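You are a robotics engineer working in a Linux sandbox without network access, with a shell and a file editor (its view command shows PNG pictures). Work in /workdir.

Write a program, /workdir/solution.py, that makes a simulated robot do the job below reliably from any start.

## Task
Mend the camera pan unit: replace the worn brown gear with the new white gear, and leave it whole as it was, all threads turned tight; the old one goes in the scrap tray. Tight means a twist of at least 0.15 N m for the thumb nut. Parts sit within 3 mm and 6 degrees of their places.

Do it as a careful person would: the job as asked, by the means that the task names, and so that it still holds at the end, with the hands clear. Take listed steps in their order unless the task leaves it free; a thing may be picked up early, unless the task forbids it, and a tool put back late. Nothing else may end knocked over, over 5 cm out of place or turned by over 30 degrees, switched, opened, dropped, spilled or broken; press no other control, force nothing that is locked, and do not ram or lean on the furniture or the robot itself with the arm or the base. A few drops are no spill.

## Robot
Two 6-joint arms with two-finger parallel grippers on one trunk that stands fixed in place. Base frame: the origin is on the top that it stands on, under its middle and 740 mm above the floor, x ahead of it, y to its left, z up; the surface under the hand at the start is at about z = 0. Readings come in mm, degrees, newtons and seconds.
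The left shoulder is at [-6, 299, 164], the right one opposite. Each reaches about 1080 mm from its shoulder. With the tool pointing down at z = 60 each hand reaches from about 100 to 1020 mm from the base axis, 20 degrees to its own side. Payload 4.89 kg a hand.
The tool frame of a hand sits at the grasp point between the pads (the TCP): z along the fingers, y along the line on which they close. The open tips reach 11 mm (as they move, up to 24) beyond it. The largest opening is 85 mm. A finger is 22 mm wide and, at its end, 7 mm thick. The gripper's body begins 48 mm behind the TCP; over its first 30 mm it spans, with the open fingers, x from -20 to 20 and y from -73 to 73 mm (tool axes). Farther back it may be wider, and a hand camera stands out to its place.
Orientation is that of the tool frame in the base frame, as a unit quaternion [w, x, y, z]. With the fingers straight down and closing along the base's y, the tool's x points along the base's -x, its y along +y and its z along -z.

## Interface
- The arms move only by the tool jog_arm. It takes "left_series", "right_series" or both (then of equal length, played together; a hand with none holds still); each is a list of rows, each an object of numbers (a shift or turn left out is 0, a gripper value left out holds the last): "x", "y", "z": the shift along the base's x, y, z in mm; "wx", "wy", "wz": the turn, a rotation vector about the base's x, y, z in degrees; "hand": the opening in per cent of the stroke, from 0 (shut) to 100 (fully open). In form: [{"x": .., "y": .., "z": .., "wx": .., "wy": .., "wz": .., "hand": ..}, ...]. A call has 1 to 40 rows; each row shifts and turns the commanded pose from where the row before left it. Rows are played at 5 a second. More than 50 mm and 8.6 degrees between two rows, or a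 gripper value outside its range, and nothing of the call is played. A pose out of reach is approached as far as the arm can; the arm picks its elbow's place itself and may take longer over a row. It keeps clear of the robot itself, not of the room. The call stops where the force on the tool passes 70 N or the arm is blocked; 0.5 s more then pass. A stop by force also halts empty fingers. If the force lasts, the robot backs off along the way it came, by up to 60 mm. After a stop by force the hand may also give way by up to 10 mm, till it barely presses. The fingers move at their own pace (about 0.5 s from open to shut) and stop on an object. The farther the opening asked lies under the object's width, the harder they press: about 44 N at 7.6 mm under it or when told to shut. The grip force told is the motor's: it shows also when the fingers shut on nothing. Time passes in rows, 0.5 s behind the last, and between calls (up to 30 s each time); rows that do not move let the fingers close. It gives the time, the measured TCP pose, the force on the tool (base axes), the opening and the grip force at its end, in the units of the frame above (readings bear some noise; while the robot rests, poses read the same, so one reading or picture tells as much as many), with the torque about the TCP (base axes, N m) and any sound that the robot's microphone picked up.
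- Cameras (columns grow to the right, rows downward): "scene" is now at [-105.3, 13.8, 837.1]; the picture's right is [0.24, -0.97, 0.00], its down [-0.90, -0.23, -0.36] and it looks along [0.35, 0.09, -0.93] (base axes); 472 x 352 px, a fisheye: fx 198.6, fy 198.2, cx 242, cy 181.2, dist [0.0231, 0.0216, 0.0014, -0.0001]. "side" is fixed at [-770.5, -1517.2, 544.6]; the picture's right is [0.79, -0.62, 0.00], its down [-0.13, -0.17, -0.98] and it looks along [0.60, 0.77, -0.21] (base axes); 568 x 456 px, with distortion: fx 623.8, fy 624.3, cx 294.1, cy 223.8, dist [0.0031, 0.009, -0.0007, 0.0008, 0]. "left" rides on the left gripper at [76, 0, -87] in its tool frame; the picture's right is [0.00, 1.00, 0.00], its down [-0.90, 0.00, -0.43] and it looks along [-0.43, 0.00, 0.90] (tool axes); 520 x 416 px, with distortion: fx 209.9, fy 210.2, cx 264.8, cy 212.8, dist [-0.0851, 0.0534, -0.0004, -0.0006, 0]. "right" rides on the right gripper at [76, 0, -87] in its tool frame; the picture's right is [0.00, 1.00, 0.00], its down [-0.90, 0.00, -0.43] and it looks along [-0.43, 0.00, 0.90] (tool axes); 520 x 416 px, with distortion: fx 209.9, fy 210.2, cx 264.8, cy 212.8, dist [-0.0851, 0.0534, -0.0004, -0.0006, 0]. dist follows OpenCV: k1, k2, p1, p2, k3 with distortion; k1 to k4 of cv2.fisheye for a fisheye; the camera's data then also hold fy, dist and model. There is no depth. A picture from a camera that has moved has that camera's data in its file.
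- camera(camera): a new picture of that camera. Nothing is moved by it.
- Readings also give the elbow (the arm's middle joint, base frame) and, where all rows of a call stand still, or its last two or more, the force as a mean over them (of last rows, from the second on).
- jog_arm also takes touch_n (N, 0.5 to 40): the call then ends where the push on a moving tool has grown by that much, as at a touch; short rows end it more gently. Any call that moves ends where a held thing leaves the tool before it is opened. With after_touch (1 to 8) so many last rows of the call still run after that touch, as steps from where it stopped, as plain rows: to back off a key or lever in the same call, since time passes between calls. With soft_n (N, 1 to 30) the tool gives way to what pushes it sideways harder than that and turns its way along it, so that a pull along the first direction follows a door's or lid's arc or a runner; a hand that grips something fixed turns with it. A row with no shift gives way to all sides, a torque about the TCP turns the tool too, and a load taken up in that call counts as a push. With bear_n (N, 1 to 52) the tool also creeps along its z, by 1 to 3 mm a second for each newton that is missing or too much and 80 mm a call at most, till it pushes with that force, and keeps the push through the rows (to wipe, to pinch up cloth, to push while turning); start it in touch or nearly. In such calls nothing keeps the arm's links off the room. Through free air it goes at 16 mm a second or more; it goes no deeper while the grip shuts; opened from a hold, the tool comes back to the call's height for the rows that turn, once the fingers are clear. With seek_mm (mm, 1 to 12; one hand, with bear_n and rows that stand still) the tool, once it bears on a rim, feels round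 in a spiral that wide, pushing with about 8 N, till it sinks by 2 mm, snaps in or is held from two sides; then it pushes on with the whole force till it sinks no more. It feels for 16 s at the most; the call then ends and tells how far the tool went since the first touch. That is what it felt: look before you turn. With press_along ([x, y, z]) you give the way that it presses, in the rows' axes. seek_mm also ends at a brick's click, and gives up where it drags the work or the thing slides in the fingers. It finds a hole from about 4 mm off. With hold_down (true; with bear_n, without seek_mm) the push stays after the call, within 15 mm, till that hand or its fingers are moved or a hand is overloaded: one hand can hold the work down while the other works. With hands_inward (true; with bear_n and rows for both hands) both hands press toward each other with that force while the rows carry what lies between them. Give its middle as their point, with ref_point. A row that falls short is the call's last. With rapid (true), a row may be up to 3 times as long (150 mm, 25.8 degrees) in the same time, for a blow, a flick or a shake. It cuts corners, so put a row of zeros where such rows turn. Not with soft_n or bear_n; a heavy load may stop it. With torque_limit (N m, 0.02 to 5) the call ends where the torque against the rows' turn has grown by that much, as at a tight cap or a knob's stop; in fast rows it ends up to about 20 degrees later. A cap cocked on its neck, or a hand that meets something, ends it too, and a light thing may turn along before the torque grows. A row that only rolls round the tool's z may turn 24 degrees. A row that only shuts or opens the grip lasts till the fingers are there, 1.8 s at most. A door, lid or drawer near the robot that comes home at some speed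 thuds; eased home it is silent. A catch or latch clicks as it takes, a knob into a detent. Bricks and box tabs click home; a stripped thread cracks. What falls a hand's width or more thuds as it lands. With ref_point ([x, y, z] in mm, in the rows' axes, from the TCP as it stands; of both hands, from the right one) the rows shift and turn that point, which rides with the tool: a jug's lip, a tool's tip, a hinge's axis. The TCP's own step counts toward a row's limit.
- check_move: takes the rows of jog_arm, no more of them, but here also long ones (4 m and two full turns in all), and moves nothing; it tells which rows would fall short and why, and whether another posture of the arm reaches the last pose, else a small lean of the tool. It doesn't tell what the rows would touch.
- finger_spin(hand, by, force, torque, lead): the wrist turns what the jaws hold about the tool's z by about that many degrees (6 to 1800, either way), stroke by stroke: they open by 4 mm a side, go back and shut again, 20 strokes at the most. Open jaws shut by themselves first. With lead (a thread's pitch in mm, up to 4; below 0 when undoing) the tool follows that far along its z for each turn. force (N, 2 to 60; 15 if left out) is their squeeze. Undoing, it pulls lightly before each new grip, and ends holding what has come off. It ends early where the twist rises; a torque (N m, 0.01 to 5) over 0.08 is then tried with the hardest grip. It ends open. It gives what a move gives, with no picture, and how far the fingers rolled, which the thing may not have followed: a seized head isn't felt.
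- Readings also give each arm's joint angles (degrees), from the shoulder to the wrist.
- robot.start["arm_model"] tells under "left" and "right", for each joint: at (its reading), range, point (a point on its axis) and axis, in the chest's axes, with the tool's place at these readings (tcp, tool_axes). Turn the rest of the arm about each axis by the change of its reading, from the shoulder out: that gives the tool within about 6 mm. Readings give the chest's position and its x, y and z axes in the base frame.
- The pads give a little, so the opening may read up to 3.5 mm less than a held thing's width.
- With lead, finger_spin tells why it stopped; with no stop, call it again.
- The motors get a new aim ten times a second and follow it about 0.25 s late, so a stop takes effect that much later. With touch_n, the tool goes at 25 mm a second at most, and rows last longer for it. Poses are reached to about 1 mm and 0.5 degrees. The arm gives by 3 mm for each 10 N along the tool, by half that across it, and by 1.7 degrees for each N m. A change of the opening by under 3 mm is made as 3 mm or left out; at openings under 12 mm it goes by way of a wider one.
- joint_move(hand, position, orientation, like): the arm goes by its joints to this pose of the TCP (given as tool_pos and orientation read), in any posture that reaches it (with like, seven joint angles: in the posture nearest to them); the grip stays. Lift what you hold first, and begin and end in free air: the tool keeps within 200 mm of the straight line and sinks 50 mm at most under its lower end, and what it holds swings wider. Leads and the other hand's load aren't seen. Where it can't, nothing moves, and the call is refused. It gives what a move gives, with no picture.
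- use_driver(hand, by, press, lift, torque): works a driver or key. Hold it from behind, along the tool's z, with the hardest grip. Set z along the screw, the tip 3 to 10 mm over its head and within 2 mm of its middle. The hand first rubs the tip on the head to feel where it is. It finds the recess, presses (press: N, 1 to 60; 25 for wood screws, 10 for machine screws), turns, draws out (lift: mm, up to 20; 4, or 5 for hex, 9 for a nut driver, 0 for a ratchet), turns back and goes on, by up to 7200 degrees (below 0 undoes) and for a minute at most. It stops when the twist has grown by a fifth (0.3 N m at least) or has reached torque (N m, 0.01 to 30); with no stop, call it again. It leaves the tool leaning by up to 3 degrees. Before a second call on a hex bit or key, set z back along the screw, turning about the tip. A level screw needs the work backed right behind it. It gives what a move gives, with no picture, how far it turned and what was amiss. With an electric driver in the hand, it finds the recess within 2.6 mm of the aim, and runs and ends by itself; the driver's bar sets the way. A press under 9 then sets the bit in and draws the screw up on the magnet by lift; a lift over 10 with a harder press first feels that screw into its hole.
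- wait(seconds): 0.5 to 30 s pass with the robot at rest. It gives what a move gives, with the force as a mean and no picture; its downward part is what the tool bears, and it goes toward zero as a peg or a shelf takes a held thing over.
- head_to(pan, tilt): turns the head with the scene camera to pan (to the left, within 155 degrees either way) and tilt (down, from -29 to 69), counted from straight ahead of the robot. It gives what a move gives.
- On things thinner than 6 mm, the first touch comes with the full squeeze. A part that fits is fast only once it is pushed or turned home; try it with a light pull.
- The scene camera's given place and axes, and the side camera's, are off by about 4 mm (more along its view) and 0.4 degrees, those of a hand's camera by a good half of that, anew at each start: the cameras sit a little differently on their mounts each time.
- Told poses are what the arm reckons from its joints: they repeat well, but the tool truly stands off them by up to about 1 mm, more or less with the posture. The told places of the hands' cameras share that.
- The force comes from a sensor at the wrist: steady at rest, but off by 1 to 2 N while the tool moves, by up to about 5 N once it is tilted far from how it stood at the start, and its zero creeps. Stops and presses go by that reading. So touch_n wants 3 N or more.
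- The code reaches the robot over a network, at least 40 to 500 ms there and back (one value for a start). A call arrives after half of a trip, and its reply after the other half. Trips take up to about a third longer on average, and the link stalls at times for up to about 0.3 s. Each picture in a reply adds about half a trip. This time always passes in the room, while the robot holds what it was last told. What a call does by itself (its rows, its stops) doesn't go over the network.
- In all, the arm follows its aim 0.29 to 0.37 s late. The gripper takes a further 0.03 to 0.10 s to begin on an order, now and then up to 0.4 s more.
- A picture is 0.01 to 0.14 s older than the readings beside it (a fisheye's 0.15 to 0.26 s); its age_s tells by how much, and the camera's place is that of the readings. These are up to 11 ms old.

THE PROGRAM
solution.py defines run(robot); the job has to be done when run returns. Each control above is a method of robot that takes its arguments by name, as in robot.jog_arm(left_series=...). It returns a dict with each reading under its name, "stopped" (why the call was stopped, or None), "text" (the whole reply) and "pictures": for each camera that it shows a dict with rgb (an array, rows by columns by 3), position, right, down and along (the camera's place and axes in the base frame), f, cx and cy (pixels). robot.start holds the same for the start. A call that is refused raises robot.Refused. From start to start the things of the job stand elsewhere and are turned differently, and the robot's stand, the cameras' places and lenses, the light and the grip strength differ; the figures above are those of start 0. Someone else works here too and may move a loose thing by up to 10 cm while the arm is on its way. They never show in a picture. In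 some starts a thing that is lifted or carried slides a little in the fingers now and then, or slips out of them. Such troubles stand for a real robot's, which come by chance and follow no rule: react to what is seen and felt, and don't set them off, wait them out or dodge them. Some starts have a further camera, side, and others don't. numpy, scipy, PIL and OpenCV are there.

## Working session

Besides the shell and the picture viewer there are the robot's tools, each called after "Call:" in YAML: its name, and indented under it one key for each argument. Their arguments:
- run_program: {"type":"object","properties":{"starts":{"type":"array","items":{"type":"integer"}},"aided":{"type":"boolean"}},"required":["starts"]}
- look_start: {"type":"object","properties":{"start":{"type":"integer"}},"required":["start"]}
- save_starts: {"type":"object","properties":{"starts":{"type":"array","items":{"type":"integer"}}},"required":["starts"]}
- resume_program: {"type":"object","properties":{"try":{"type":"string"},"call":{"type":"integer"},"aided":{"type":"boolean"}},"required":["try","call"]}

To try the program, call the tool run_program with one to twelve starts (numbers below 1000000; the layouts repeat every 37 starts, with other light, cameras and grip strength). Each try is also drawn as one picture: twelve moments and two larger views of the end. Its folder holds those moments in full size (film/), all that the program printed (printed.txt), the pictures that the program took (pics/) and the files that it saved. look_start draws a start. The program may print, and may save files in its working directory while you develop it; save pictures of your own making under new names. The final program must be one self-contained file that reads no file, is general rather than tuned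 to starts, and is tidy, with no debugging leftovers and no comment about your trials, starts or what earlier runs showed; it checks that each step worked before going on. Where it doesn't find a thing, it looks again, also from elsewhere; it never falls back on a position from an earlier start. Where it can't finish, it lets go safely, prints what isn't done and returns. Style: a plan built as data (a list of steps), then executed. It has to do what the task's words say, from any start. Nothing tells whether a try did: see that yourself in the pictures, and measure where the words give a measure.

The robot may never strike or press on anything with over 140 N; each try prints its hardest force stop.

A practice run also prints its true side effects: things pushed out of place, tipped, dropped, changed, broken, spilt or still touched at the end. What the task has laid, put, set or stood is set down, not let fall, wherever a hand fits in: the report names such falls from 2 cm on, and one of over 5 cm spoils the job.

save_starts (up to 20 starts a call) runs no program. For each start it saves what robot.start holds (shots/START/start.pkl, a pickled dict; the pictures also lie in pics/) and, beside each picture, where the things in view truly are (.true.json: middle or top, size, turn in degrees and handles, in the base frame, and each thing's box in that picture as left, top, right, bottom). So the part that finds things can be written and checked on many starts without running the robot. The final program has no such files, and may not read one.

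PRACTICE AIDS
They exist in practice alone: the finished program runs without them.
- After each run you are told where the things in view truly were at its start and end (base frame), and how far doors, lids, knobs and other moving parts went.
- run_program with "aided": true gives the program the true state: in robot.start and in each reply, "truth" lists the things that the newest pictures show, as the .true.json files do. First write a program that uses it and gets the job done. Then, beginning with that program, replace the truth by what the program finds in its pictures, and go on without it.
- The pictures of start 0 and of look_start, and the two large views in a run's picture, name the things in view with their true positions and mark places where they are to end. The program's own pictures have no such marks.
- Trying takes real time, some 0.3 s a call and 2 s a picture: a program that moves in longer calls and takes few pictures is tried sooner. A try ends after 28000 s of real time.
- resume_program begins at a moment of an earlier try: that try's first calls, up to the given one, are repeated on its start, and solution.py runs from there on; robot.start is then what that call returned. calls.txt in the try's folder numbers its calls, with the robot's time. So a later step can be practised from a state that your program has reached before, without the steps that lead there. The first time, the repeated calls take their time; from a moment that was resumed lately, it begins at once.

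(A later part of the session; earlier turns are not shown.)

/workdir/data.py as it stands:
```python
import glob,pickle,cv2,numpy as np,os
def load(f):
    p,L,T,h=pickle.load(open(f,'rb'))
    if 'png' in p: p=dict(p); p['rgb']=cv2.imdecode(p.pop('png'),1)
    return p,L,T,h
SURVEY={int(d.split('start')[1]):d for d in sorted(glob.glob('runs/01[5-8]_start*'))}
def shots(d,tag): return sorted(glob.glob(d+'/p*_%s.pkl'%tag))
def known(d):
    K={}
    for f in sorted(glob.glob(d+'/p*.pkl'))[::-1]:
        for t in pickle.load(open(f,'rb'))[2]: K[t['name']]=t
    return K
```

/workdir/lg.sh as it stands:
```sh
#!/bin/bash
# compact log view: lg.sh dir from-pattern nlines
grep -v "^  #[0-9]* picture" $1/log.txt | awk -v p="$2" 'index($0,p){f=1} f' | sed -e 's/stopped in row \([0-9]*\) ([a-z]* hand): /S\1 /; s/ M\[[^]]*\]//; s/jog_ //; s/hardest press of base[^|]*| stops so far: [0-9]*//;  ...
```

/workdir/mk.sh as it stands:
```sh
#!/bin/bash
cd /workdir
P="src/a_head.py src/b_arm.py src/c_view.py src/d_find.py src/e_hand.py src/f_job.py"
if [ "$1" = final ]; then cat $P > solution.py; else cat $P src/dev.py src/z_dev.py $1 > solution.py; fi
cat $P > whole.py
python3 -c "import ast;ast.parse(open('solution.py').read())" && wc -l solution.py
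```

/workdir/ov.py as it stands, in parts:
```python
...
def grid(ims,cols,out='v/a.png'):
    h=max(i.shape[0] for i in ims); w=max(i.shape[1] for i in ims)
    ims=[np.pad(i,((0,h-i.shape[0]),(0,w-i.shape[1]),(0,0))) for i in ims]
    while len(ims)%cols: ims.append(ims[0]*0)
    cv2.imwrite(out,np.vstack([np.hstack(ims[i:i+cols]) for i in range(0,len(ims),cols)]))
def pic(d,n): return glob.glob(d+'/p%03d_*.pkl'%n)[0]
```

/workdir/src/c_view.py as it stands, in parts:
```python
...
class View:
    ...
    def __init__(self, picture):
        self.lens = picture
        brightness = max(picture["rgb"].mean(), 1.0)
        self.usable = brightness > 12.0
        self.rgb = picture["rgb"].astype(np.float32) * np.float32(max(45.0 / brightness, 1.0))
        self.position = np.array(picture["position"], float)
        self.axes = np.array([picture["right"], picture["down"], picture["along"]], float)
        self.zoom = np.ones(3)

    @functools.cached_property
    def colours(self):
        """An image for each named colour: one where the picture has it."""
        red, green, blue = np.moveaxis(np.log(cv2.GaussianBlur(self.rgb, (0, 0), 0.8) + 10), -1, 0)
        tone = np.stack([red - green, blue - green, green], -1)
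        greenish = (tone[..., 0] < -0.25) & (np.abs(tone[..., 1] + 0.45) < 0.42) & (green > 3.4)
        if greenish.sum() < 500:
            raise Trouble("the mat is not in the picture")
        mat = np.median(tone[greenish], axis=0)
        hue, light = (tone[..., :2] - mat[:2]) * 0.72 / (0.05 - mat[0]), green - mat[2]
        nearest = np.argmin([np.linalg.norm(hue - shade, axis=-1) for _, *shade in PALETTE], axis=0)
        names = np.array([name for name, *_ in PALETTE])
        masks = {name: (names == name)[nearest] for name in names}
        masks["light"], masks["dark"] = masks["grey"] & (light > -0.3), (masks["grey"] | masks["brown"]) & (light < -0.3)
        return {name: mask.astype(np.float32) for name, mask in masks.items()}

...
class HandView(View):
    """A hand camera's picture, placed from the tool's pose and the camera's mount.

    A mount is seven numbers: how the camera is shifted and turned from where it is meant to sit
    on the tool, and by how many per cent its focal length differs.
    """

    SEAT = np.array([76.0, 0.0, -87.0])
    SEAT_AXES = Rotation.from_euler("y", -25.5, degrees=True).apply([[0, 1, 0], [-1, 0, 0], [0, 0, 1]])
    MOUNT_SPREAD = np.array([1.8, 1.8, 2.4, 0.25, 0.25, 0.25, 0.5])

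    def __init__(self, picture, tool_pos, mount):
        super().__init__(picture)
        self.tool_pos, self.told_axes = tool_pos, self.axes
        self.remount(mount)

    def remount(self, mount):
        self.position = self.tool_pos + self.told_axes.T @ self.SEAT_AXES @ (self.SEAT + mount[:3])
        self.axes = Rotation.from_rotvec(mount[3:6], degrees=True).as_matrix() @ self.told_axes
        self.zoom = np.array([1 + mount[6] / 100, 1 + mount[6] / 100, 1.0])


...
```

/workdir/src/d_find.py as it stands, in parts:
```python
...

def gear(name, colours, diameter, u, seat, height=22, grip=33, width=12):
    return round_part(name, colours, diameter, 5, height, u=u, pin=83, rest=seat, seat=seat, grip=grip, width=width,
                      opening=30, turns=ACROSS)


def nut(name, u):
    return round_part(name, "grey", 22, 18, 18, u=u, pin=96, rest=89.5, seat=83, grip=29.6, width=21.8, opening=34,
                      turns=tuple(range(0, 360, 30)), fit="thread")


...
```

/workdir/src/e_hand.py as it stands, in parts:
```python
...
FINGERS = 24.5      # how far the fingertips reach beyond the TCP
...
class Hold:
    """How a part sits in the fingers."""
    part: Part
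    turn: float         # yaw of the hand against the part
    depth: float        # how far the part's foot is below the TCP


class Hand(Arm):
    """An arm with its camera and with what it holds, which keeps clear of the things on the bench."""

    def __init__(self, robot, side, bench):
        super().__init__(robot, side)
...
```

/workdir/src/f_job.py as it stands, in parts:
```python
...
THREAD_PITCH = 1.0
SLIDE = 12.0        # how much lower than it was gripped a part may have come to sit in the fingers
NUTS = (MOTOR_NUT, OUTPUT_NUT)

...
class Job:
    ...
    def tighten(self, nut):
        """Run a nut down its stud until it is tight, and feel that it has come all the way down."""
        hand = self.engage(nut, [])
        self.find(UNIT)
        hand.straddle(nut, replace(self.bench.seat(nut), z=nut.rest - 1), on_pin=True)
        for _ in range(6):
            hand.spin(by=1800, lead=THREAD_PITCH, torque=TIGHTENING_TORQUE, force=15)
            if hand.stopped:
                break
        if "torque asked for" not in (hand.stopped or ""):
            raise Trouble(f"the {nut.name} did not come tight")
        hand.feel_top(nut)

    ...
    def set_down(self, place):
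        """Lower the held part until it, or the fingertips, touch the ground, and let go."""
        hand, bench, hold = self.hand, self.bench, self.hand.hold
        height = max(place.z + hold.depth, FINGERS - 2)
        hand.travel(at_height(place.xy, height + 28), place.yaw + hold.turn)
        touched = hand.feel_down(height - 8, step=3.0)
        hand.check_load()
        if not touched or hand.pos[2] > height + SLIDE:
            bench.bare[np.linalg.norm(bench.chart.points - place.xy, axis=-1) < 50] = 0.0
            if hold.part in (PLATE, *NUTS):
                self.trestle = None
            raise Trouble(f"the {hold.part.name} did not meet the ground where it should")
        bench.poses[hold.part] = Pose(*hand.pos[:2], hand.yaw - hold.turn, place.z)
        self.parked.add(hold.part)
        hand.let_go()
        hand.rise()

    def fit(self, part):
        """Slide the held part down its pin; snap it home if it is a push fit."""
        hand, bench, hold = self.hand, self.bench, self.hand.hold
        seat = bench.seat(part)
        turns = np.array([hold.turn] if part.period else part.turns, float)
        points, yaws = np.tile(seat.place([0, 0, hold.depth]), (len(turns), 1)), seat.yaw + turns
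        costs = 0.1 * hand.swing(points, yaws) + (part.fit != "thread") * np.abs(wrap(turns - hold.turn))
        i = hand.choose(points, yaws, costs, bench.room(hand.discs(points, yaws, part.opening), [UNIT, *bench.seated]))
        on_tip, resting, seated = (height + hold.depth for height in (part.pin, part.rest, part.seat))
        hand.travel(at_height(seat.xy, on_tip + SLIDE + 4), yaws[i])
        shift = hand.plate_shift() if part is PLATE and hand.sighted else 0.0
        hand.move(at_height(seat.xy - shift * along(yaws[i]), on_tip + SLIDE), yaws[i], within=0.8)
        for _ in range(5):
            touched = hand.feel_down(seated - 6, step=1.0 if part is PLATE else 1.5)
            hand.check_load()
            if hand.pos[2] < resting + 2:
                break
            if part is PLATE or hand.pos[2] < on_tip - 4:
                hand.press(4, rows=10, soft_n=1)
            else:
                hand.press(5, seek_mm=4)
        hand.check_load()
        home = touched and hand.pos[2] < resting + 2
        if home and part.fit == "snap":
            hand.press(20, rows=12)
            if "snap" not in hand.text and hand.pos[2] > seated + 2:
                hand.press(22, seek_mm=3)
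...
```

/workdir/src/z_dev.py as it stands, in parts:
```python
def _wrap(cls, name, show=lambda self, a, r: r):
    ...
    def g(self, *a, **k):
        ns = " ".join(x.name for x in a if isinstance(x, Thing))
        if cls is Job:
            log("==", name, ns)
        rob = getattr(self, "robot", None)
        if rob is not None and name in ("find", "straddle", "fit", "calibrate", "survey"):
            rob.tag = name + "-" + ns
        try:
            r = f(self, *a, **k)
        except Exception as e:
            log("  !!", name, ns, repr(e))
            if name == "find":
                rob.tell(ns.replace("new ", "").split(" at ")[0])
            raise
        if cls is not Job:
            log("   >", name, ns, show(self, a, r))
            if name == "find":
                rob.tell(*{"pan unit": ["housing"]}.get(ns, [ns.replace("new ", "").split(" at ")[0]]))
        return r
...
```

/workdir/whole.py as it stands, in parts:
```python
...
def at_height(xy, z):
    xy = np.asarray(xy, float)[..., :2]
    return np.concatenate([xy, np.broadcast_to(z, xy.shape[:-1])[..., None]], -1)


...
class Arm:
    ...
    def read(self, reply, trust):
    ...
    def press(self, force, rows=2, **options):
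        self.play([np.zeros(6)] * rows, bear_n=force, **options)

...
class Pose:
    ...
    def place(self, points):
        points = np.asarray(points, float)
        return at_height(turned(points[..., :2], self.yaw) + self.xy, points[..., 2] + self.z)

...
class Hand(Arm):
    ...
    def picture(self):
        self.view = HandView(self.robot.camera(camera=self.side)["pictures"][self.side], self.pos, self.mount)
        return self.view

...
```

```bash
cd /workdir && grep -v "^ *\[\|^        " runs/029_start57/log.txt | sed -n '/== take_off spacer/,$p' | grep -v "picture" | cut -c1-230 | head -70; head -8 runs/029_start57/printed.txt | cut -c1-200
```

```text
== take_off spacer
== take spacer
  #104 482s jog_ l [169.5, 80.6, 174.5] yaw 97.4 F[0.5, -0.5, -1.1] M[0.08, 0.06, 0.03] w55.1  
     match (180.20 5.57 yaw 7.54 z 0.0) score 0.92
     outline (179.87 5.20 yaw 7.53 z 0.0) share 1.00
   > find pan unit (179.87 5.20 yaw 7.53 z 0.0)
     T pan unit housing [180.0, 5.0, 48.0] 8.0 0 [0.0, 96.0]
  #107 486s jog_ l [152.4, 1.5, 184.9] yaw 7.6 F[0.3, 0.0, -0.6] M[0.01, 0.05, 0.01] w28.1  
  #108 487s jog_ l [153.2, 2.3, 116.1] yaw 7.6 F[0.2, -0.6, -0.9] M[0.08, 0.03, 0.03] w28.1  
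  #109 489s jog_ l [153.1, 1.7, 94.1] yaw 7.6 F[0.0, 0.3, -0.2] M[-0.05, -0.01, 0.03] w28.1 {'touch_n': 5.0} 
   > straddle spacer (np.float64(0.0), 25.5)
  #110 490s jog_ l [153.1, 1.7, 94.1] yaw 7.6 F[-0.2, 0.2, -0.3] M[-0.04, -0.02, 0.03] w12.7  
  #111 492s jog_ l [153.2, 1.6, 111.8] yaw 7.6 F[0.0, 0.0, -1.5] M[-0.02, 0.0, 0.01] w12.7  
  #112 493s jog_ l [153.0, 2.2, 185.2] yaw 7.6 F[-0.5, -0.7, -1.3] M[0.09, -0.06, 0.01] w12.7  
== park 
  #114 495s jog_ l [279.7, 139.7, 184.5] yaw 29.9 F[-0.4, 0.1, -0.4] M[-0.01, -0.06, 0.02] w12.7  
  #115 496s jog_ l [280.5, 140.1, 54.1] yaw 29.9 F[-0.2, 0.3, -0.9] M[-0.05, -0.03, 0.02] w12.7  
  #116 499s jog_ l [280.6, 139.7, 25.9] yaw 29.9 F[1.6, -0.9, -0.2] M[0.11, 0.2, 0.03] w12.7 {'touch_n': 3.5} stopped in row 12 (left hand): TOUCH
  #117 501s jog_ l [280.6, 139.8, 25.9] yaw 29.9 F[1.6, -0.9, -0.7] M[0.11, 0.23, 0.02] w27.6  
  #118 502s jog_ l [279.5, 140.2, 184.7] yaw 29.9 F[-0.2, -1.5, -1.7] M[0.2, -0.02, 0.0] w27.6  
== take_off brass output gear
== take brass output gear
  #120 507s jog_ l [190.1, -71.2, 174.1] yaw -82.3 F[-0.8, -0.7, -1.1] M[0.09, -0.1, 0.01] w27.6  
     match (179.87 5.20 yaw 7.53 z 0.0) score 0.90
     outline (180.13 4.91 yaw 7.56 z 0.0) share 1.00
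   > find pan unit (180.13 4.91 yaw 7.56 z 0.0)
     T pan unit housing [180.0, 5.0, 48.0] 8.0 0 [0.0, 96.0]
  #123 510s jog_ l [213.8, 7.7, 184.9] yaw 7.6 F[0.4, -0.9, -1.1] M[0.12, 0.04, 0.01] w30.7  
  #124 511s jog_ l [213.7, 8.9, 144.8] yaw 7.5 F[0.0, -0.8, -0.7] M[0.11, -0.01, 0.02] w30.7  
  #125 514s jog_ l [213.2, 8.7, 106.5] yaw 7.5 F[0.1, -0.2, -1.1] M[0.01, 0.01, 0.02] w30.7 {'touch_n': 5.0} 
   > straddle brass output gear (np.float64(0.0), 45)
  #126 515s jog_ l [213.0, 9.1, 107.0] yaw 7.6 F[-0.4, 1.8, 2.2] M[0.12, 0.1, 0.03] w14.0  
  #127 517s jog_ l [213.7, 8.9, 130.5] yaw 7.6 F[-0.3, 0.9, -1.9] M[0.17, 0.08, 0.01] w14.0  
  #128 518s jog_ l [213.7, 8.4, 184.7] yaw 7.5 F[-0.2, -1.3, -2.9] M[0.17, -0.02, 0.01] w14.0  
== park 
  #130 523s jog_ l [100.1, 100.8, 184.6] yaw -120.0 F[0.6, -0.8, -2.4] M[0.12, 0.08, 0.01] w14.0  
  #131 524s jog_ l [99.7, 100.4, 72.8] yaw -120.0 F[0.5, -1.3, -1.4] M[0.17, 0.07, 0.04] w14.0  
  #132 526s jog_ l [100.1, 100.0, 59.6] yaw -119.9 F[0.3, -1.3, -0.2] M[0.15, 0.04, 0.03] w14.0 {'touch_n': 3.5} stopped in row 7 (left hand): TOUCH
  !! park  Trouble('the brass output gear did not meet the ground where it should')
  !! take_off brass output gear Trouble('the brass output gear did not meet the ground where it should')
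== recover 
  #133 532s jog_ l [99.7, 100.4, 184.6] yaw -119.9 F[0.4, -0.1, -2.1] M[0.0, 0.05, 0.0] w14.0  
== park 
  #135 537s jog_ l [239.5, 179.8, 184.7] yaw 0.1 F[-1.1, -0.7, -2.2] M[0.08, -0.16, 0.02] w14.0  
  #136 538s jog_ l [238.8, 180.4, 72.9] yaw 0.1 F[0.0, -0.7, -2.1] M[0.08, 0.0, 0.03] w14.0  
  #137 540s jog_ l [239.8, 179.9, 59.7] yaw 0.1 F[0.0, -0.6, -0.3] M[0.02, -0.08, 0.01] w14.0 {'touch_n': 3.5} stopped in row 7 (left hand): TOUCH
  !! park  Trouble('the brass output gear did not meet the ground where it should')
  !! recover  Trouble('the brass output gear did not meet the ground where it should')
== recover 
  #138 546s jog_ l [239.2, 180.2, 184.9] yaw 0.1 F[0.6, -0.7, -2.1] M[0.08, 0.08, 0.01] w14.0  
== park 
  #140 549s jog_ l [239.1, -80.0, 184.4] yaw 60.0 F[0.3, 0.1, -1.8] M[-0.02, 0.05, 0.02] w14.0  
  #141 550s jog_ l [239.6, -79.5, 72.6] yaw 59.9 F[0.5, -0.4, -2.7] M[0.05, 0.07, 0.03] w13.5  
  #142 552s jog_ l [239.8, -80.8, 60.1] yaw 59.9 F[0.1, -1.3, -1.9] M[0.18, 0.02, 0.02] w13.5 {'touch_n': 3.5} stopped in row 6 (left hand): TOUCH
  !! park  Trouble('the brass output gear did not meet the ground where it should')
  !! recover  Trouble('the brass output gear did not meet the ground where it should')
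== recover 
  #143 558s jog_ l [239.5, -80.1, 184.9] yaw 59.9 F[-0.8, 0.1, -2.3] M[-0.03, -0.13, 0.0] w13.5  
== park 
  #145 560s jog_ l [260.3, 100.6, 185.2] yaw 78.2 F[-0.1, -1.3, -2.3] M[0.17, -0.04, 0.02] w13.5  
  #146 564s jog_ l [260.2, 100.5, 185.4] yaw -60.1 F[0.1, -0.3, -1.4] M[0.03, 0.01, 0.01] w13.5  
  #147 566s jog_ l [260.0, 100.6, 73.1] yaw -60.3 F[0.7, -0.2, -2.6] M[0.01, 0.08, 0.03] w13.5  
  #148 568s jog_ l [260.0, 100.6, 59.8] yaw -60.3 F[0.2, -0.9, -0.3] M[0.07, -0.02, 0.03] w13.5 {'touch_n': 3.5} stopped in row 7 (left hand): TOUCH
  !! park  Trouble('the brass output gear did not meet the ground where it should')
  !! recover  Trouble('the brass output gear did not meet the ground where it should')
== recover 
  #149 574s jog_ l [259.7, 100.8, 185.0] yaw -60.3 F[0.4, -1.0, -2.4] M[0.14, 0.06, 0.01] w13.5  
== park 
  #151 577s jog_ l [319.9, 39.0, 184.6] yaw -149.7 F[0.3, -0.2, -1.5] M[0.02, 0.05, 0.02] w13.5  
  #152 578s jog_ l [319.5, 39.7, 72.9] yaw -149.6 F[0.7, -0.9, -1.6] M[0.11, 0.08, 0.03] w13.5  
take off the brass output gear: the brass output gear did not meet the ground where it should
recover: the brass output gear did not meet the ground where it should
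recover: the brass output gear did not meet the ground where it should
recover: the brass output gear did not meet the ground where it should
recover: the brass output gear did not meet the ground where it should
recover: the brass output gear did not meet the ground where it should
recover: the brass output gear did not meet the ground where it should
Traceback (most recent call last):
```

```bash
cd /workdir && ./lg.sh runs/029_start2 "== put_on spacer" 48 200; echo; ./lg.sh runs/029_start67 "== fit blue gear" 40 200;  echo; ./lg.sh runs/029_start20 "== take new white" 40 200
```

```text
== put_on spacer
  #275 822s l [219.6, -134.2, 174.6] yaw -14.1 F[-0.2, -0.6, -1.2] w30.0  
     match (145.31 -115.06 yaw -103.93 z 0.0) score 0.94
     outline (145.07 -115.34 yaw -104.10 z 0.0) share 1.00
   > find pan unit (145.07 -115.34 yaw -104.10 z 0.0)
     T pan unit housing [145.0, -115.0, 48.0] -104.0 0 [0.0, 96.0]
== take spacer
  #278 825s l [278.2, -245.9, 184.6] yaw -59.7 F[-0.1, -0.9, -1.1] w30.0  
  #279 826s l [278.5, -245.8, 134.3] yaw -59.7 F[-0.3, -1.0, -0.8] w30.0  
     match (239.90 -179.60 yaw 29.91 z 0.0) score 0.99
     share blue 0.00
     share red 0.00
     outline (239.84 -179.70 yaw 29.91 z 0.0) share 1.00
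   > find spacer (239.84 -179.70 yaw 29.91 z 0.0)
     T orange spacer [239.0, -179.0, 4.0] 30.0 0 [0.0, 9.0]
  #282 828s l [278.2, -245.8, 184.7] yaw -59.7 F[0.0, 0.2, -1.6] w30.0  
  #283 832s l [240.0, -179.6, 184.4] yaw 30.0 F[-0.9, -0.9, -0.9] w26.8  
  #284 833s l [240.2, -179.1, 41.5] yaw 29.9 F[0.2, -0.9, -0.5] w26.8  
  #285 835s l [240.3, -179.5, 25.8] yaw 29.9 F[-0.7, -0.7, -0.6] w26.8 {'touch_n': 5.0} 
   > straddle spacer (np.float64(0.0), 25.5)
  #286 837s l [240.3, -179.5, 25.8] yaw 29.9 F[-0.2, -0.7, -0.6] w0.0  
  !! take spacer Trouble('the fingers did not close on the spacer')
  !! put_on spacer Trouble('the fingers did not close on the spacer')
== recover 
  #287 838s l [240.3, -179.5, 25.7] yaw 29.9 F[-0.6, -0.5, -0.8] w13.9  
  #288 840s l [240.0, -179.9, 184.9] yaw 29.9 F[0.7, -0.9, -1.4] w13.9  
== put_on spacer
  #290 843s l [218.8, -134.5, 174.6] yaw -14.4 F[0.0, -0.1, -0.9] w13.9  
     match (145.07 -115.34 yaw -104.10 z 0.0) score 0.94
     outline (145.12 -115.24 yaw -104.01 z 0.0) share 1.00
   > find pan unit (145.12 -115.24 yaw -104.01 z 0.0)
     T pan unit housing [145.0, -115.0, 48.0] -104.0 0 [0.0, 96.0]
== take spacer
  #293 846s l [277.9, -244.9, 184.9] yaw -60.0 F[0.6, -0.2, -1.1] w13.9  
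  #294 847s l [277.7, -245.4, 135.1] yaw -59.8 F[0.3, -0.4, -1.2] w13.9  
     match (230.84 -186.70 yaw 29.91 z 0.0) score 0.33
     match (204.84 -239.70 yaw 29.91 z 0.0) score 0.99
     share blue 0.00
     share red 0.00
  #297 849s l [277.7, -245.4, 185.1] yaw -59.8 F[0.6, -0.4, -1.4] w13.9  
  #298 851s l [242.4, -305.6, 185.0] yaw -60.4 F[-0.2, -0.5, -0.9] w13.9  
  #299 852s l [242.1, -305.2, 134.6] yaw -60.4 F[-0.4, -0.4, -1.2] w13.9  
     match (205.84 -239.70 yaw 29.91 z 0.0) score 0.99
     share blue 0.00
     share red 0.00
     outline (205.11 -239.19 yaw 29.91 z 0.0) share 1.00
   > find spacer (205.11 -239.19 yaw 29.91 z 0.0)
     T orange spacer [205.0, -239.0, 4.0] 29.0 0 [0.0, 9.0]

== fit blue gear
  #217 762s l [191.3, -233.9, 184.6] yaw -127.7 F[0.8, 0.1, -0.1] w12.3  
  #218 763s l [191.4, -234.1, 132.5] yaw -127.7 F[0.3, -0.3, -0.2] w12.3  
  #219 765s l [191.8, -234.1, 128.2] yaw -127.7 F[0.8, -0.5, 0.1] w12.3  
  #220 770s l [191.3, -234.5, 100.7] yaw -127.7 F[0.1, -0.4, 0.5] w12.3 {'touch_n': 3.5} S21 TOUCH
  #221 773s l [191.3, -234.4, 100.6] yaw -127.7 F[0.1, -0.2, 2.7] w12.3 {'bear_n': 4, 'soft_n': 1} 
  #222 774s l [191.3, -234.4, 100.3] yaw -127.7 F[0.2, -0.5, 0.2] w12.3 {'touch_n': 3.5} S3 TOUCH
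  #223 778s l [191.2, -234.6, 100.2] yaw -127.7 F[-0.2, -0.2, 4.3] w12.3 {'bear_n': 4, 'soft_n': 1} 
  #224 779s l [191.3, -234.5, 99.7] yaw -127.7 F[-0.1, -0.7, -0.3] w12.3 {'touch_n': 3.5} S3 TOUCH
  #225 782s l [190.8, -234.6, 99.4] yaw -127.7 F[0.9, -2.1, 2.4] w12.3 {'bear_n': 4, 'soft_n': 1} 
  #226 784s l [191.1, -234.9, 99.1] yaw -127.7 F[0.5, 0.0, 0.5] w12.3 {'touch_n': 3.5} S3 TOUCH
  #227 787s l [191.1, -234.7, 95.3] yaw -127.7 F[0.5, -0.2, 2.8] w12.3 {'bear_n': 4, 'soft_n': 1} 
  #228 789s l [190.9, -234.6, 93.0] yaw -127.7 F[1.2, -0.7, -4.3] w12.3 {'touch_n': 3.5} S4 TOUCH
  #229 792s l [191.0, -234.4, 91.7] yaw -127.7 F[0.1, 0.6, 3.6] w12.3 {'bear_n': 4, 'soft_n': 1} 
  #230 793s l [190.4, -234.3, 90.4] yaw -127.7 F[0.3, -0.1, 0.0] w30.0  
  !! fit blue gear Trouble('the blue gear does not go down its pin')
  !! put_on blue gear Trouble('the blue gear does not go down its pin')
== recover 
  #231 795s l [190.4, -234.3, 90.3] yaw -127.7 F[0.3, -0.3, 0.1] w44.5  
  #232 797s l [190.4, -234.3, 183.9] yaw -127.7 F[0.5, -0.1, -0.4] w44.5  
== put_on blue gear
  #234 801s l [253.2, -280.0, 173.4] yaw -38.2 F[0.1, -0.3, -0.4] w44.5  
     match (192.63 -232.67 yaw -127.82 z 0.0) score 0.94
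     outline (192.19 -232.60 yaw -127.85 z 0.0) share 1.00
   > find pan unit (192.19 -232.60 yaw -127.85 z 0.0)
     T pan unit housing [192.0, -233.0, 48.0] -128.0 0 [0.0, 96.0]
== take blue gear
  #237 804s l [252.2, -280.1, 173.4] yaw -37.8 F[0.3, 0.3, -0.1] w44.1  
     match (192.19 -232.60 yaw -127.85 z 0.0) score 0.94
     outline (192.31 -232.71 yaw -127.89 z 0.0) share 1.00
   > find pan unit (192.31 -232.71 yaw -127.89 z 0.0)
     T pan unit housing [192.0, -233.0, 48.0] -128.0 0 [0.0, 96.0]
  #240 809s l [191.5, -234.2, 184.2] yaw -127.8 F[0.5, -0.3, -0.1] w30.0  
  #241 810s l [191.7, -234.2, 115.1] yaw -127.7 F[0.9, -0.7, 0.2] w30.0  
  #242 813s l [191.6, -233.8, 86.3] yaw -127.7 F[0.3, -0.3, 0.2] w30.0 {'touch_n': 5.0} 
   > straddle blue gear (np.float64(0.0), 33)
  #243 814s l [191.6, -233.8, 86.4] yaw -128.2 F[0.1, 0.0, 0.2] w12.3  
  #244 817s l [191.3, -233.7, 118.7] yaw -128.2 F[0.2, -0.5, -0.5] w12.3  
  #245 819s l [191.4, -233.6, 184.8] yaw -128.2 F[0.0, 0.0, -0.7] w12.3  
== fit blue gear

== take new white gear
  #179 622s l [136.3, -249.8, 185.1] yaw -99.9 F[0.4, 1.6, -0.1] w29.9  
  #180 623s l [137.3, -250.1, 134.8] yaw -99.8 F[0.9, 0.4, 0.2] w29.9  
     match (152.00 -175.00 yaw 80.00 z 4.0) score 0.95
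     share blue 0.82
     match (150.00 -177.50 yaw 80.00 z 0.0) score 0.84
     outline (152.04 -175.18 yaw 80.00 z 4.0) share 1.00
   > find new white gear (152.04 -175.18 yaw 80.00 z 4.0)
     T white gear [152.0, -175.0, 15.0] 75.0 0 [4.0, 26.0]
  #183 625s l [137.5, -249.9, 185.5] yaw -99.8 F[0.8, 0.8, -0.2] w29.9  
  #184 626s l [152.6, -174.5, 184.7] yaw -99.8 F[0.5, 0.8, 0.1] w29.9  
  #185 628s l [152.7, -174.8, 59.0] yaw -99.8 F[0.6, 1.2, 0.5] w29.9  
  #186 630s l [152.5, -175.3, 37.0] yaw -99.8 F[1.1, 0.8, 0.5] w29.9 {'touch_n': 5.0} 
   > straddle new white gear (np.float64(180.0), 33)
  #187 631s l [152.5, -175.2, 37.0] yaw -99.8 F[1.1, 0.6, 0.1] w0.0  
  !! take new white gear Trouble('the fingers did not close on the new white gear')
  !! put_on new white gear Trouble('the fingers did not close on the new white gear')
== recover 
  #188 633s l [152.5, -175.2, 36.9] yaw -99.8 F[0.8, 0.6, 0.2] w14.1  
  #189 635s l [152.5, -175.2, 185.4] yaw -99.8 F[0.4, 0.9, -0.2] w14.1  
== put_on new white gear
  #191 636s l [189.5, -69.8, 174.7] yaw -82.6 F[0.5, 0.4, 0.3] w14.1  
     match (179.73 5.27 yaw 7.61 z 0.0) score 0.90
     outline (179.70 6.03 yaw 7.57 z 0.0) share 0.98
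   > find pan unit (179.70 6.03 yaw 7.57 z 0.0)
     T pan unit housing [180.0, 6.0, 48.0] 8.0 0 [0.0, 96.0]
== take new white gear
  #194 640s l [138.1, -250.3, 184.6] yaw -100.2 F[0.8, 1.0, -0.1] w14.1  
  #195 641s l [138.9, -249.8, 135.3] yaw -100.1 F[0.6, 1.9, 0.1] w14.1  
     match (146.04 -165.18 yaw 80.00 z 4.0) score 0.36
     match (137.04 -148.18 yaw 80.00 z 4.0) score 0.96
     share blue 0.82
     match (150.00 -177.50 yaw 80.00 z 0.0) score 0.84
  #198 643s l [139.0, -250.5, 185.1] yaw -100.1 F[0.1, 0.9, -0.3] w14.1  
  #199 644s l [123.4, -222.9, 184.9] yaw -100.1 F[1.2, 1.2, -0.2] w14.1  
  #200 646s l [123.5, -222.7, 135.3] yaw -100.1 F[0.9, 1.2, 0.8] w14.1  
     match (137.04 -149.18 yaw 80.00 z 4.0) score 0.96
     share blue 0.82
     match (152.50 -177.50 yaw 80.00 z 0.0) score 0.87
     outline (136.92 -148.89 yaw 80.00 z 4.0) share 1.00
```

```bash
cd /workdir && for f in $(grep -l "left the tool" runs/*/log.txt); do echo "--- $f"; grep -n -B3 -A40 "left the tool" $f | grep "left the tool\|  T \|^[0-9]*-==" | head -8 | cut -c1-170; done; python3 - <<'E'
from ov import *
d='runs/029_start35'
ims=[]
for n in (374,391,396,400,403,406):
    p=load(pic(d,n))[0]; ims.append((255*(p['rgb']/255)**0.7).astype(np.uint8)[...,::-1])
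grid(ims,3)
E
```

```text
--- runs/020_start0/log.txt
462:  #354 879s jog_ r [262.2, 39.5, 123.7] yaw -90.1 F[-0.4, 1.4, -0.5] M[-0.19, -0.03, -0.04] w0.0  stopped in row 4 (right hand): the held thing left the tool
465-== recover 
468-== put_on spacer
469-== take spacer
476-     T orange spacer [263.0, 41.0, 4.0] -42.0 0 [0.0, 9.0]
483-== fit spacer
489-== recover 
491-== park 
--- runs/021_start0/log.txt
29:  #19 1013s jog_ r [165.1, -80.0, 116.5] yaw 120.1 F[-1.1, 0.0, 1.2] M[0.0, -0.14, -0.01] w0.0  stopped in row 6 (right hand): the held thing left the tool
31-==== trial (0, 0, 0) touch
--- runs/024_start0/log.txt
458-==== trial (0, -2, 0) touch
459:  #297 1495s jog_ r [130.2, -102.2, 179.0] yaw 168.3 F[0.5, 0.3, 0.0] M[-0.05, 0.07, 0.01] w0.0  stopped in row 8 (right hand): the held thing left the tool
468-     T pan unit housing [165.0, -81.0, 48.0] -60.0 0 [0.0, 96.0]
475-     T bearing plate [80.0, -194.0, 14.0] -38.0 173 [0.0, 28.0]
484-     T pan unit housing [165.0, -81.0, 48.0] -60.0 0 [0.0, 96.0]
491-     T bearing plate [80.0, -194.0, 14.0] -38.0 173 [0.0, 28.0]
--- runs/026_start40/log.txt
123:  #94 475s jog_ l [192.7, -147.7, 127.2] yaw -34.7 F[-0.3, -0.6, -1.0] M[0.07, -0.06, 0.0] w0.0  stopped in row 8 (left hand): the held thing left the tool
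126-== recover 
129-== take_off bearing plate
130-== take bearing plate
136-     T pan unit housing [192.0, -148.0, 48.0] -35.0 0 [0.0, 96.0]
145-== park 
151-== take_off spacer
152-== take spacer
--- runs/026_start57/log.txt
123:  #94 477s jog_ r [180.4, 2.3, 130.5] yaw 7.5 F[0.2, 0.1, -0.7] M[0.0, 0.01, -0.03] w0.0  stopped in row 8 (right hand): the held thing left the tool
126-== recover 
129-== take_off bearing plate
130-== take bearing plate
136-     T pan unit housing [180.0, 3.0, 48.0] 7.0 0 [0.0, 96.0]
145-== park 
151-== take_off spacer
152-== take spacer
--- runs/029_start35/log.txt
553-== fit thumb nut at the output end
554:  #383 1060s jog_ l [288.3, -72.2, 184.2] yaw -127.5 F[-0.3, -0.1, -0.5] M[0.0, 0.0, -0.03] w0.0  heard: thud | stopped in row 4 (left hand): the held thing left the 
557-== recover 
559-== put_on thumb nut at the output end
565-     T pan unit housing [150.0, -129.0, 48.0] -19.0 0 [0.0, 96.0]
566-== take thumb nut at the output end
594-     T thumb nut [77.0, -104.0, 92.0] 116.0 0 [83.0, 101.0]
```

View /workdir/v/a.png

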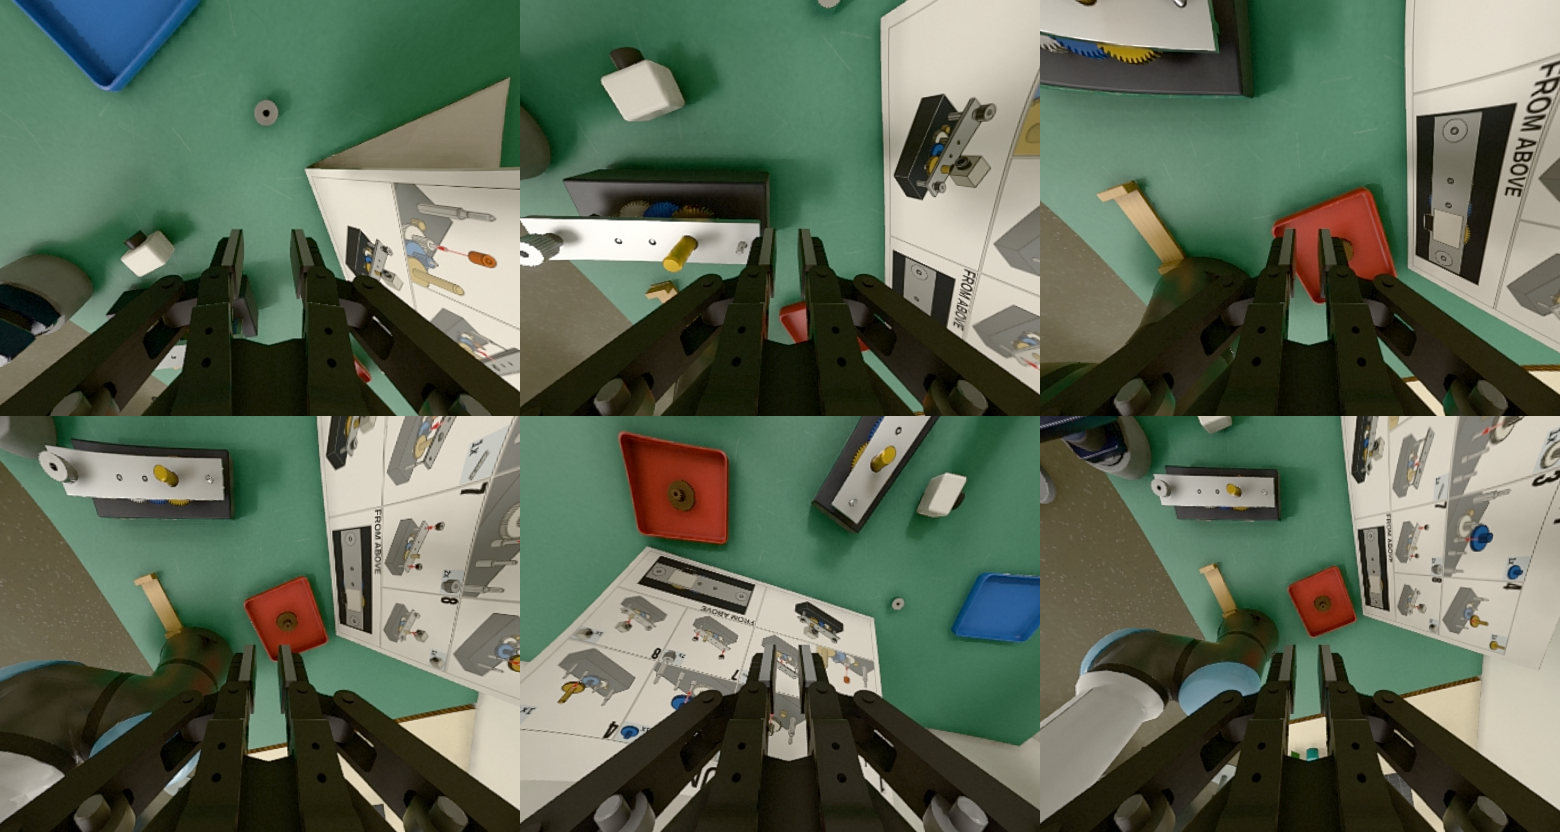

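```bash
cd /workdir && python3 - <<'E'
def sub(p,*pairs):
    s=open(p).read()
    for a,b in pairs:
        assert s.count(a)==1,(p,a,s.count(a))
        s=s.replace(a,b)
    open(p,'w').write(s)
sub('src/e_hand.py',
('''    depth: float        # how far the part's foot is below the TCP
''','''    depth: float        # how far the part's foot is below the TCP

    @property
    def play(self):
        """How far the part may have slid down without leaving the fingers."""
        return self.part.height + FINGERS - self.depth
'''))
sub('src/f_job.py',
('''SLIDE = 12.0        # how much lower than it was gripped a part may have come to sit in the fingers
''',''),
('at_height(place.xy, height + 28)','at_height(place.xy, height + hold.play + 8)'),
('''        if not touched or hand.pos[2] > height + SLIDE:
''','''        if not touched or hand.pos[2] > height + hold.play:
'''),
('on_tip + SLIDE + 4','on_tip + hold.play + 6'),
('on_tip + SLIDE)','on_tip + hold.play + 2)'),
('for _ in range(5):\n            touched','for force in (4, 4, 5, 6, 7, 8):\n            touched'),
('hand.press(4, rows=10, soft_n=1)','hand.press(force, rows=10, soft_n=1)'),
('z=nut.rest - 1)','z=nut.rest + 1)'),
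)
sub('src/d_find.py',('grip=29.6','grip=27.6'),('height=22, grip=33','height=22, grip=31.5'))
E
cat > /tmp/sub.py <<'E'
def sub(p,*pairs):
    s=open(p).read()
    for a,b in pairs:
        assert s.count(a)==1,(p,a,s.count(a))
        s=s.replace(a,b)
    open(p,'w').write(s)
E
cp /tmp/sub.py /workdir/sub.py; cat t23.py; cat sl.py; python3 - <<'E'
from ov import *
d='runs/029_start57'
ims=[]
for f in sorted(glob.glob(d+'/p*_find*.pkl'))[:1]+glob.glob('runs/029_start45/p*_fit*.pkl')[:1]+glob.glob('runs/029_start2/p*_fit*.pkl')[:1]+glob.glob('runs/029_start2/p*_find-study*.pkl')[:1]:
    p,L,T,h=load(f); im=(255*(p['rgb']/255)**0.7).astype(np.uint8)[...,::-1].copy(); print(f,L[h+'_grip_width'])
    w=L[h+'_grip_width']
    poly=np.array([[-30,416],[265-28-w*0.95,250],[265-14-w*0.95,215],[265+14+w*.95,215],[265+28+w*.95,250],[560,416]],int)
    cv2.polylines(im,[poly],True,(0,0,255))
    ims.append(im)
grid(ims,2)
E
```

```text
from ov import *
def hues(v):
    red, green, blue = np.moveaxis(np.log(cv2.GaussianBlur(v.rgb, (0, 0), 0.8) + 10), -1, 0)
    tone = np.stack([red - green, blue - green, green], -1)
    greenish = (tone[..., 0] < -0.25) & (np.abs(tone[..., 1] + 0.45) < 0.42) & (green > 3.4)
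    mat = np.median(tone[greenish], axis=0)
    return np.dstack([(tone[..., :2] - mat[:2]) * 0.72 / (0.05 - mat[0]), green - mat[2]]).astype(np.float32), mat
P={'brass output gear':('brass',17,5),'blue gear':('blue gear',15,5),'worn brown gear':('worn',14,5),'orange spacer':('spacer',4.7,9),'white gear':('new white',14,5),'thumb nut':('thumb',7.5,18)}
for name,(tag,r,z) in P.items():
    print(name)
    for d in ['runs/020_start0']+sorted(glob.glob('runs/026*')):
        fs=glob.glob(d+'/p*find-'+tag.replace(' ','-')+'*.pkl')[:1]
        if name.startswith('brass'): fs+=[f for f in sorted(glob.glob(d+'/p*find-pan*.pkl'))][6:7]
        for f in fs:
            v=hv(f); H,mat=hues(v)
            ts=[t for t in v.T if t['name']==name]
            if not ts: continue
            t=min(ts,key=lambda t:np.linalg.norm(np.array(t['centre'][:2])-v.position[:2]))
            pts=at_height(np.array(t['centre'][:2])+r*along(np.arange(0,360,10)),t['foot_top_z'][0]+z)
            s=v.sample(pts,H); c=v.sample(pts)
            print('  ',d[-7:],v.h[0],f.split('/')[-1][:14],'hue',np.nanmedian(s,0),'rgb',np.nanmedian(c,0),'mat',mat)
"""slides: height of the TCP above the held part's true foot, at straddle/fit pictures, and touch heights"""
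import sys,re,glob
G={'study':38,'thumb':29.6,'bearing':24,'spacer':25.5,'brass':45,'blue':33,'worn':33,'new':33}
R={'study':102.5,'thumb':89.5,'bearing':78,'spacer':68,'brass':62,'blue':54,'new':46}
for d in sys.argv[1:]:
    part=mode=None; out=[]; last=None
    for l in open(d+'/log.txt'):
        m=re.match(r'== (\w+) ?(\w*)',l)
        if m:
            if m[1] in('take',): part=m[2]; mode='scrap' if last=='scrap' else None
            if m[1] in('park','fit'): mode=m[1]
            if m[1] in ('scrap','take_off','put_on','tighten'): last=m[1]; mode=None
        m=re.search(r'\[[-\d.]+, [-\d.]+, ([-\d.]+)\] yaw.*w([\d.]+) .*touch_n\': 3.5.*TOUCH',l)
        if m and part and mode:
            z=float(m[1]); base={'park':0,'scrap':4}.get(mode) if mode!='fit' else R[part]
            out.append('%s:%s%+.1f'%(part[:3],mode[0],z-base-G[part])); mode=None
        if 'left the tool' in l: out.append('%s:OUT'%(part or '?')[:3])
    print(d.split('/')[-1],' '.join(out))
runs/029_start57/p035_find-pan-unit.pkl 85.3
runs/029_start45/p333_fit-bearing-plate.pkl 39.9
runs/029_start2/p337_fit-bearing-plate.pkl 39.6
runs/029_start2/p433_find-study-camera.pkl 0.0
```

View /workdir/v/a.png

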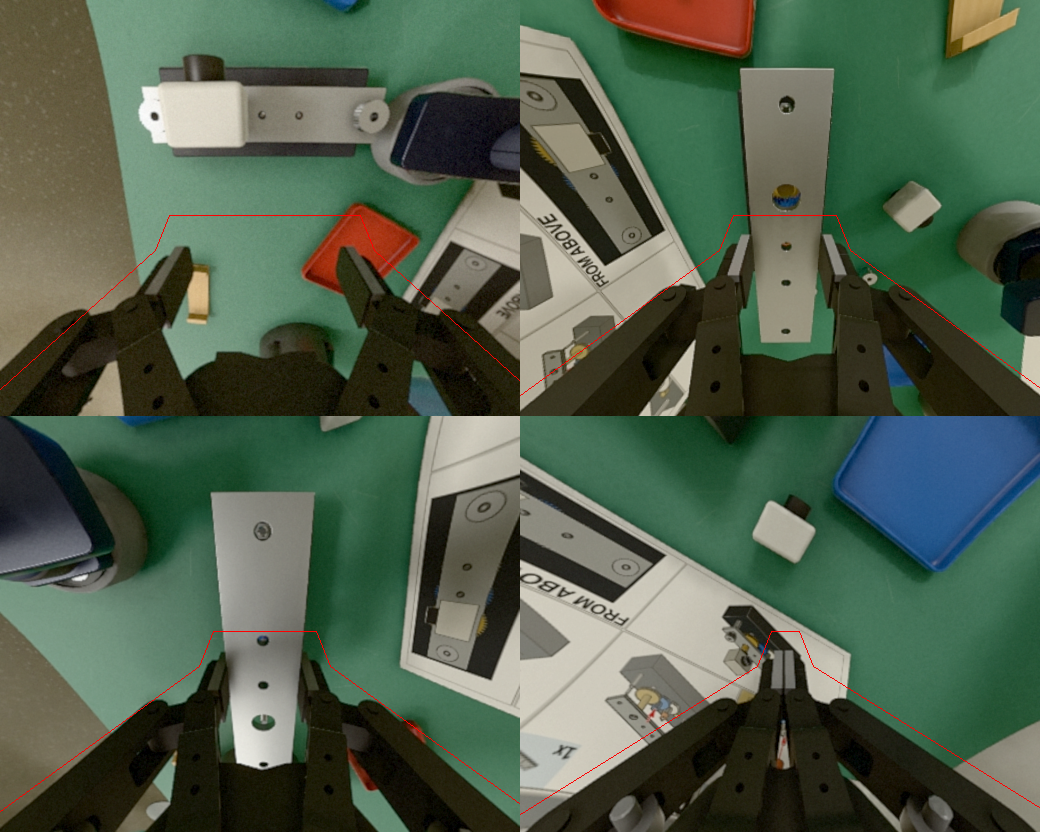

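```bash
cd /workdir && python3 - <<'E'
from sub import sub
sub('src/c_view.py',
('''        self.zoom = np.ones(3)
''','''        self.zoom = np.ones(3)
        self.hidden = False
'''),
('''return {name: mask.astype(np.float32) for name, mask in masks.items()}''',
'''return {name: np.where(self.hidden, np.nan, mask).astype(np.float32) for name, mask in masks.items()}'''),
('''    """A hand camera's picture, placed from the tool's pose and the camera's mount.
''','''    """A hand camera's picture, placed from the tool's pose and the camera's mount, with the fingers left out.
'''),
('''        self.remount(mount)

''','''        self.remount(mount)
        rows, columns = np.indices(self.rgb.shape[:2])
        self.hidden = rows - picture["cy"] > 10 + 0.9 * np.maximum(np.abs(columns - picture["cx"]) - 115, 0)

'''))
sub('src/z_dev.py',("repr(e))","repr(e)[:200])"))
sub('sl.py',("'thumb':29.6,'bearing':24","'thumb':27.6,'bearing':10"),("'blue':33,'worn':33,'new':33","'blue':31.5,'worn':31.5,'new':31.5"))
E
./mk.sh; python3 sl.py runs/029*
```

```text
1333 solution.py
029_start2 stu:p-0.2 thu:p+0.1 thu:p+1.8 bea:p+17.8 spa:p+0.6 bra:p-0.1 blu:p+1.2 wor:s+1.8 new:f+1.4 blu:f+1.3 bra:f+0.1 spa:f-0.3 bea:f+3.5 thu:f+1.3 thu:f+2.1 stu:f+0.5
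029_start20 stu:p+0.6 thu:p+2.4 thu:p+2.7 bea:p+18.4 spa:p+0.0 bra:p+0.2 blu:p+2.0 wor:s+2.5 new:f+1.2 blu:f+29.2 bra:f+0.5 spa:f-0.1 bea:f-0.8 thu:f+1.9 thu:f+2.4 stu:f+8.7
029_start27 stu:p+0.6 thu:p+0.9 thu:p-0.4 bea:p+18.2 spa:p+0.0 bra:p+0.2 blu:p+1.8 wor:p+0.5 wor:s+1.5 new:f+2.0 blu:f+1.9 bra:f-0.1 spa:f+12.8 bea:f-0.9 thu:f+2.0 thu:f+2.3 stu:f-0.3
029_start35 stu:p-0.1 thu:p+0.8 thu:p+1.4 bea:p+18.5 spa:p-0.4 bra:p+0.4 blu:p+1.5 wor:s+1.8 new:f+1.8 blu:f+1.8 bra:f-0.4 spa:f+0.0 bea:f-0.8 thu:f+1.6 thu:OUT
029_start40 stu:p-0.7 thu:p+0.7 thu:p+0.8 bea:p+18.5 spa:p+0.0 bra:p+0.3 blu:p+1.3 wor:s+1.6 new:f+1.8 blu:f+1.4 bra:f-0.4 spa:f+0.0 bea:f+2.6 thu:f+1.7 thu:f+1.8 stu:f+2.0
029_start45 stu:p+5.4 thu:p+2.0 thu:p+1.4 bea:p+11.9 spa:p-0.1 bra:p+1.1 blu:p+1.9 wor:s+2.0 new:f+20.5 blu:f+28.8 bra:f+18.8 spa:f+0.0 bea:f+13.8 thu:f+2.3 thu:f+2.1 stu:f-0.1
029_start57 stu:p+6.0 thu:p+1.4 thu:p+2.3 bea:p+17.9 spa:p+0.4 bra:p+14.6 bra:p+14.7 bra:p+15.1 bra:p+14.8 bra:p+14.8 bra:p+14.4 bra:p+13.8
029_start67 stu:p-0.3 thu:p+2.3 thu:p+2.9 bea:p+18.8 spa:p+0.2 bra:p+1.0 blu:p+1.7 wor:s+1.9 new:f+36.9 blu:f+15.2 blu:f+28.1 bra:f+0.9 spa:f-0.7 bea:f-0.3 thu:f+1.5 thu:f+2.1 stu:f+0.0
```

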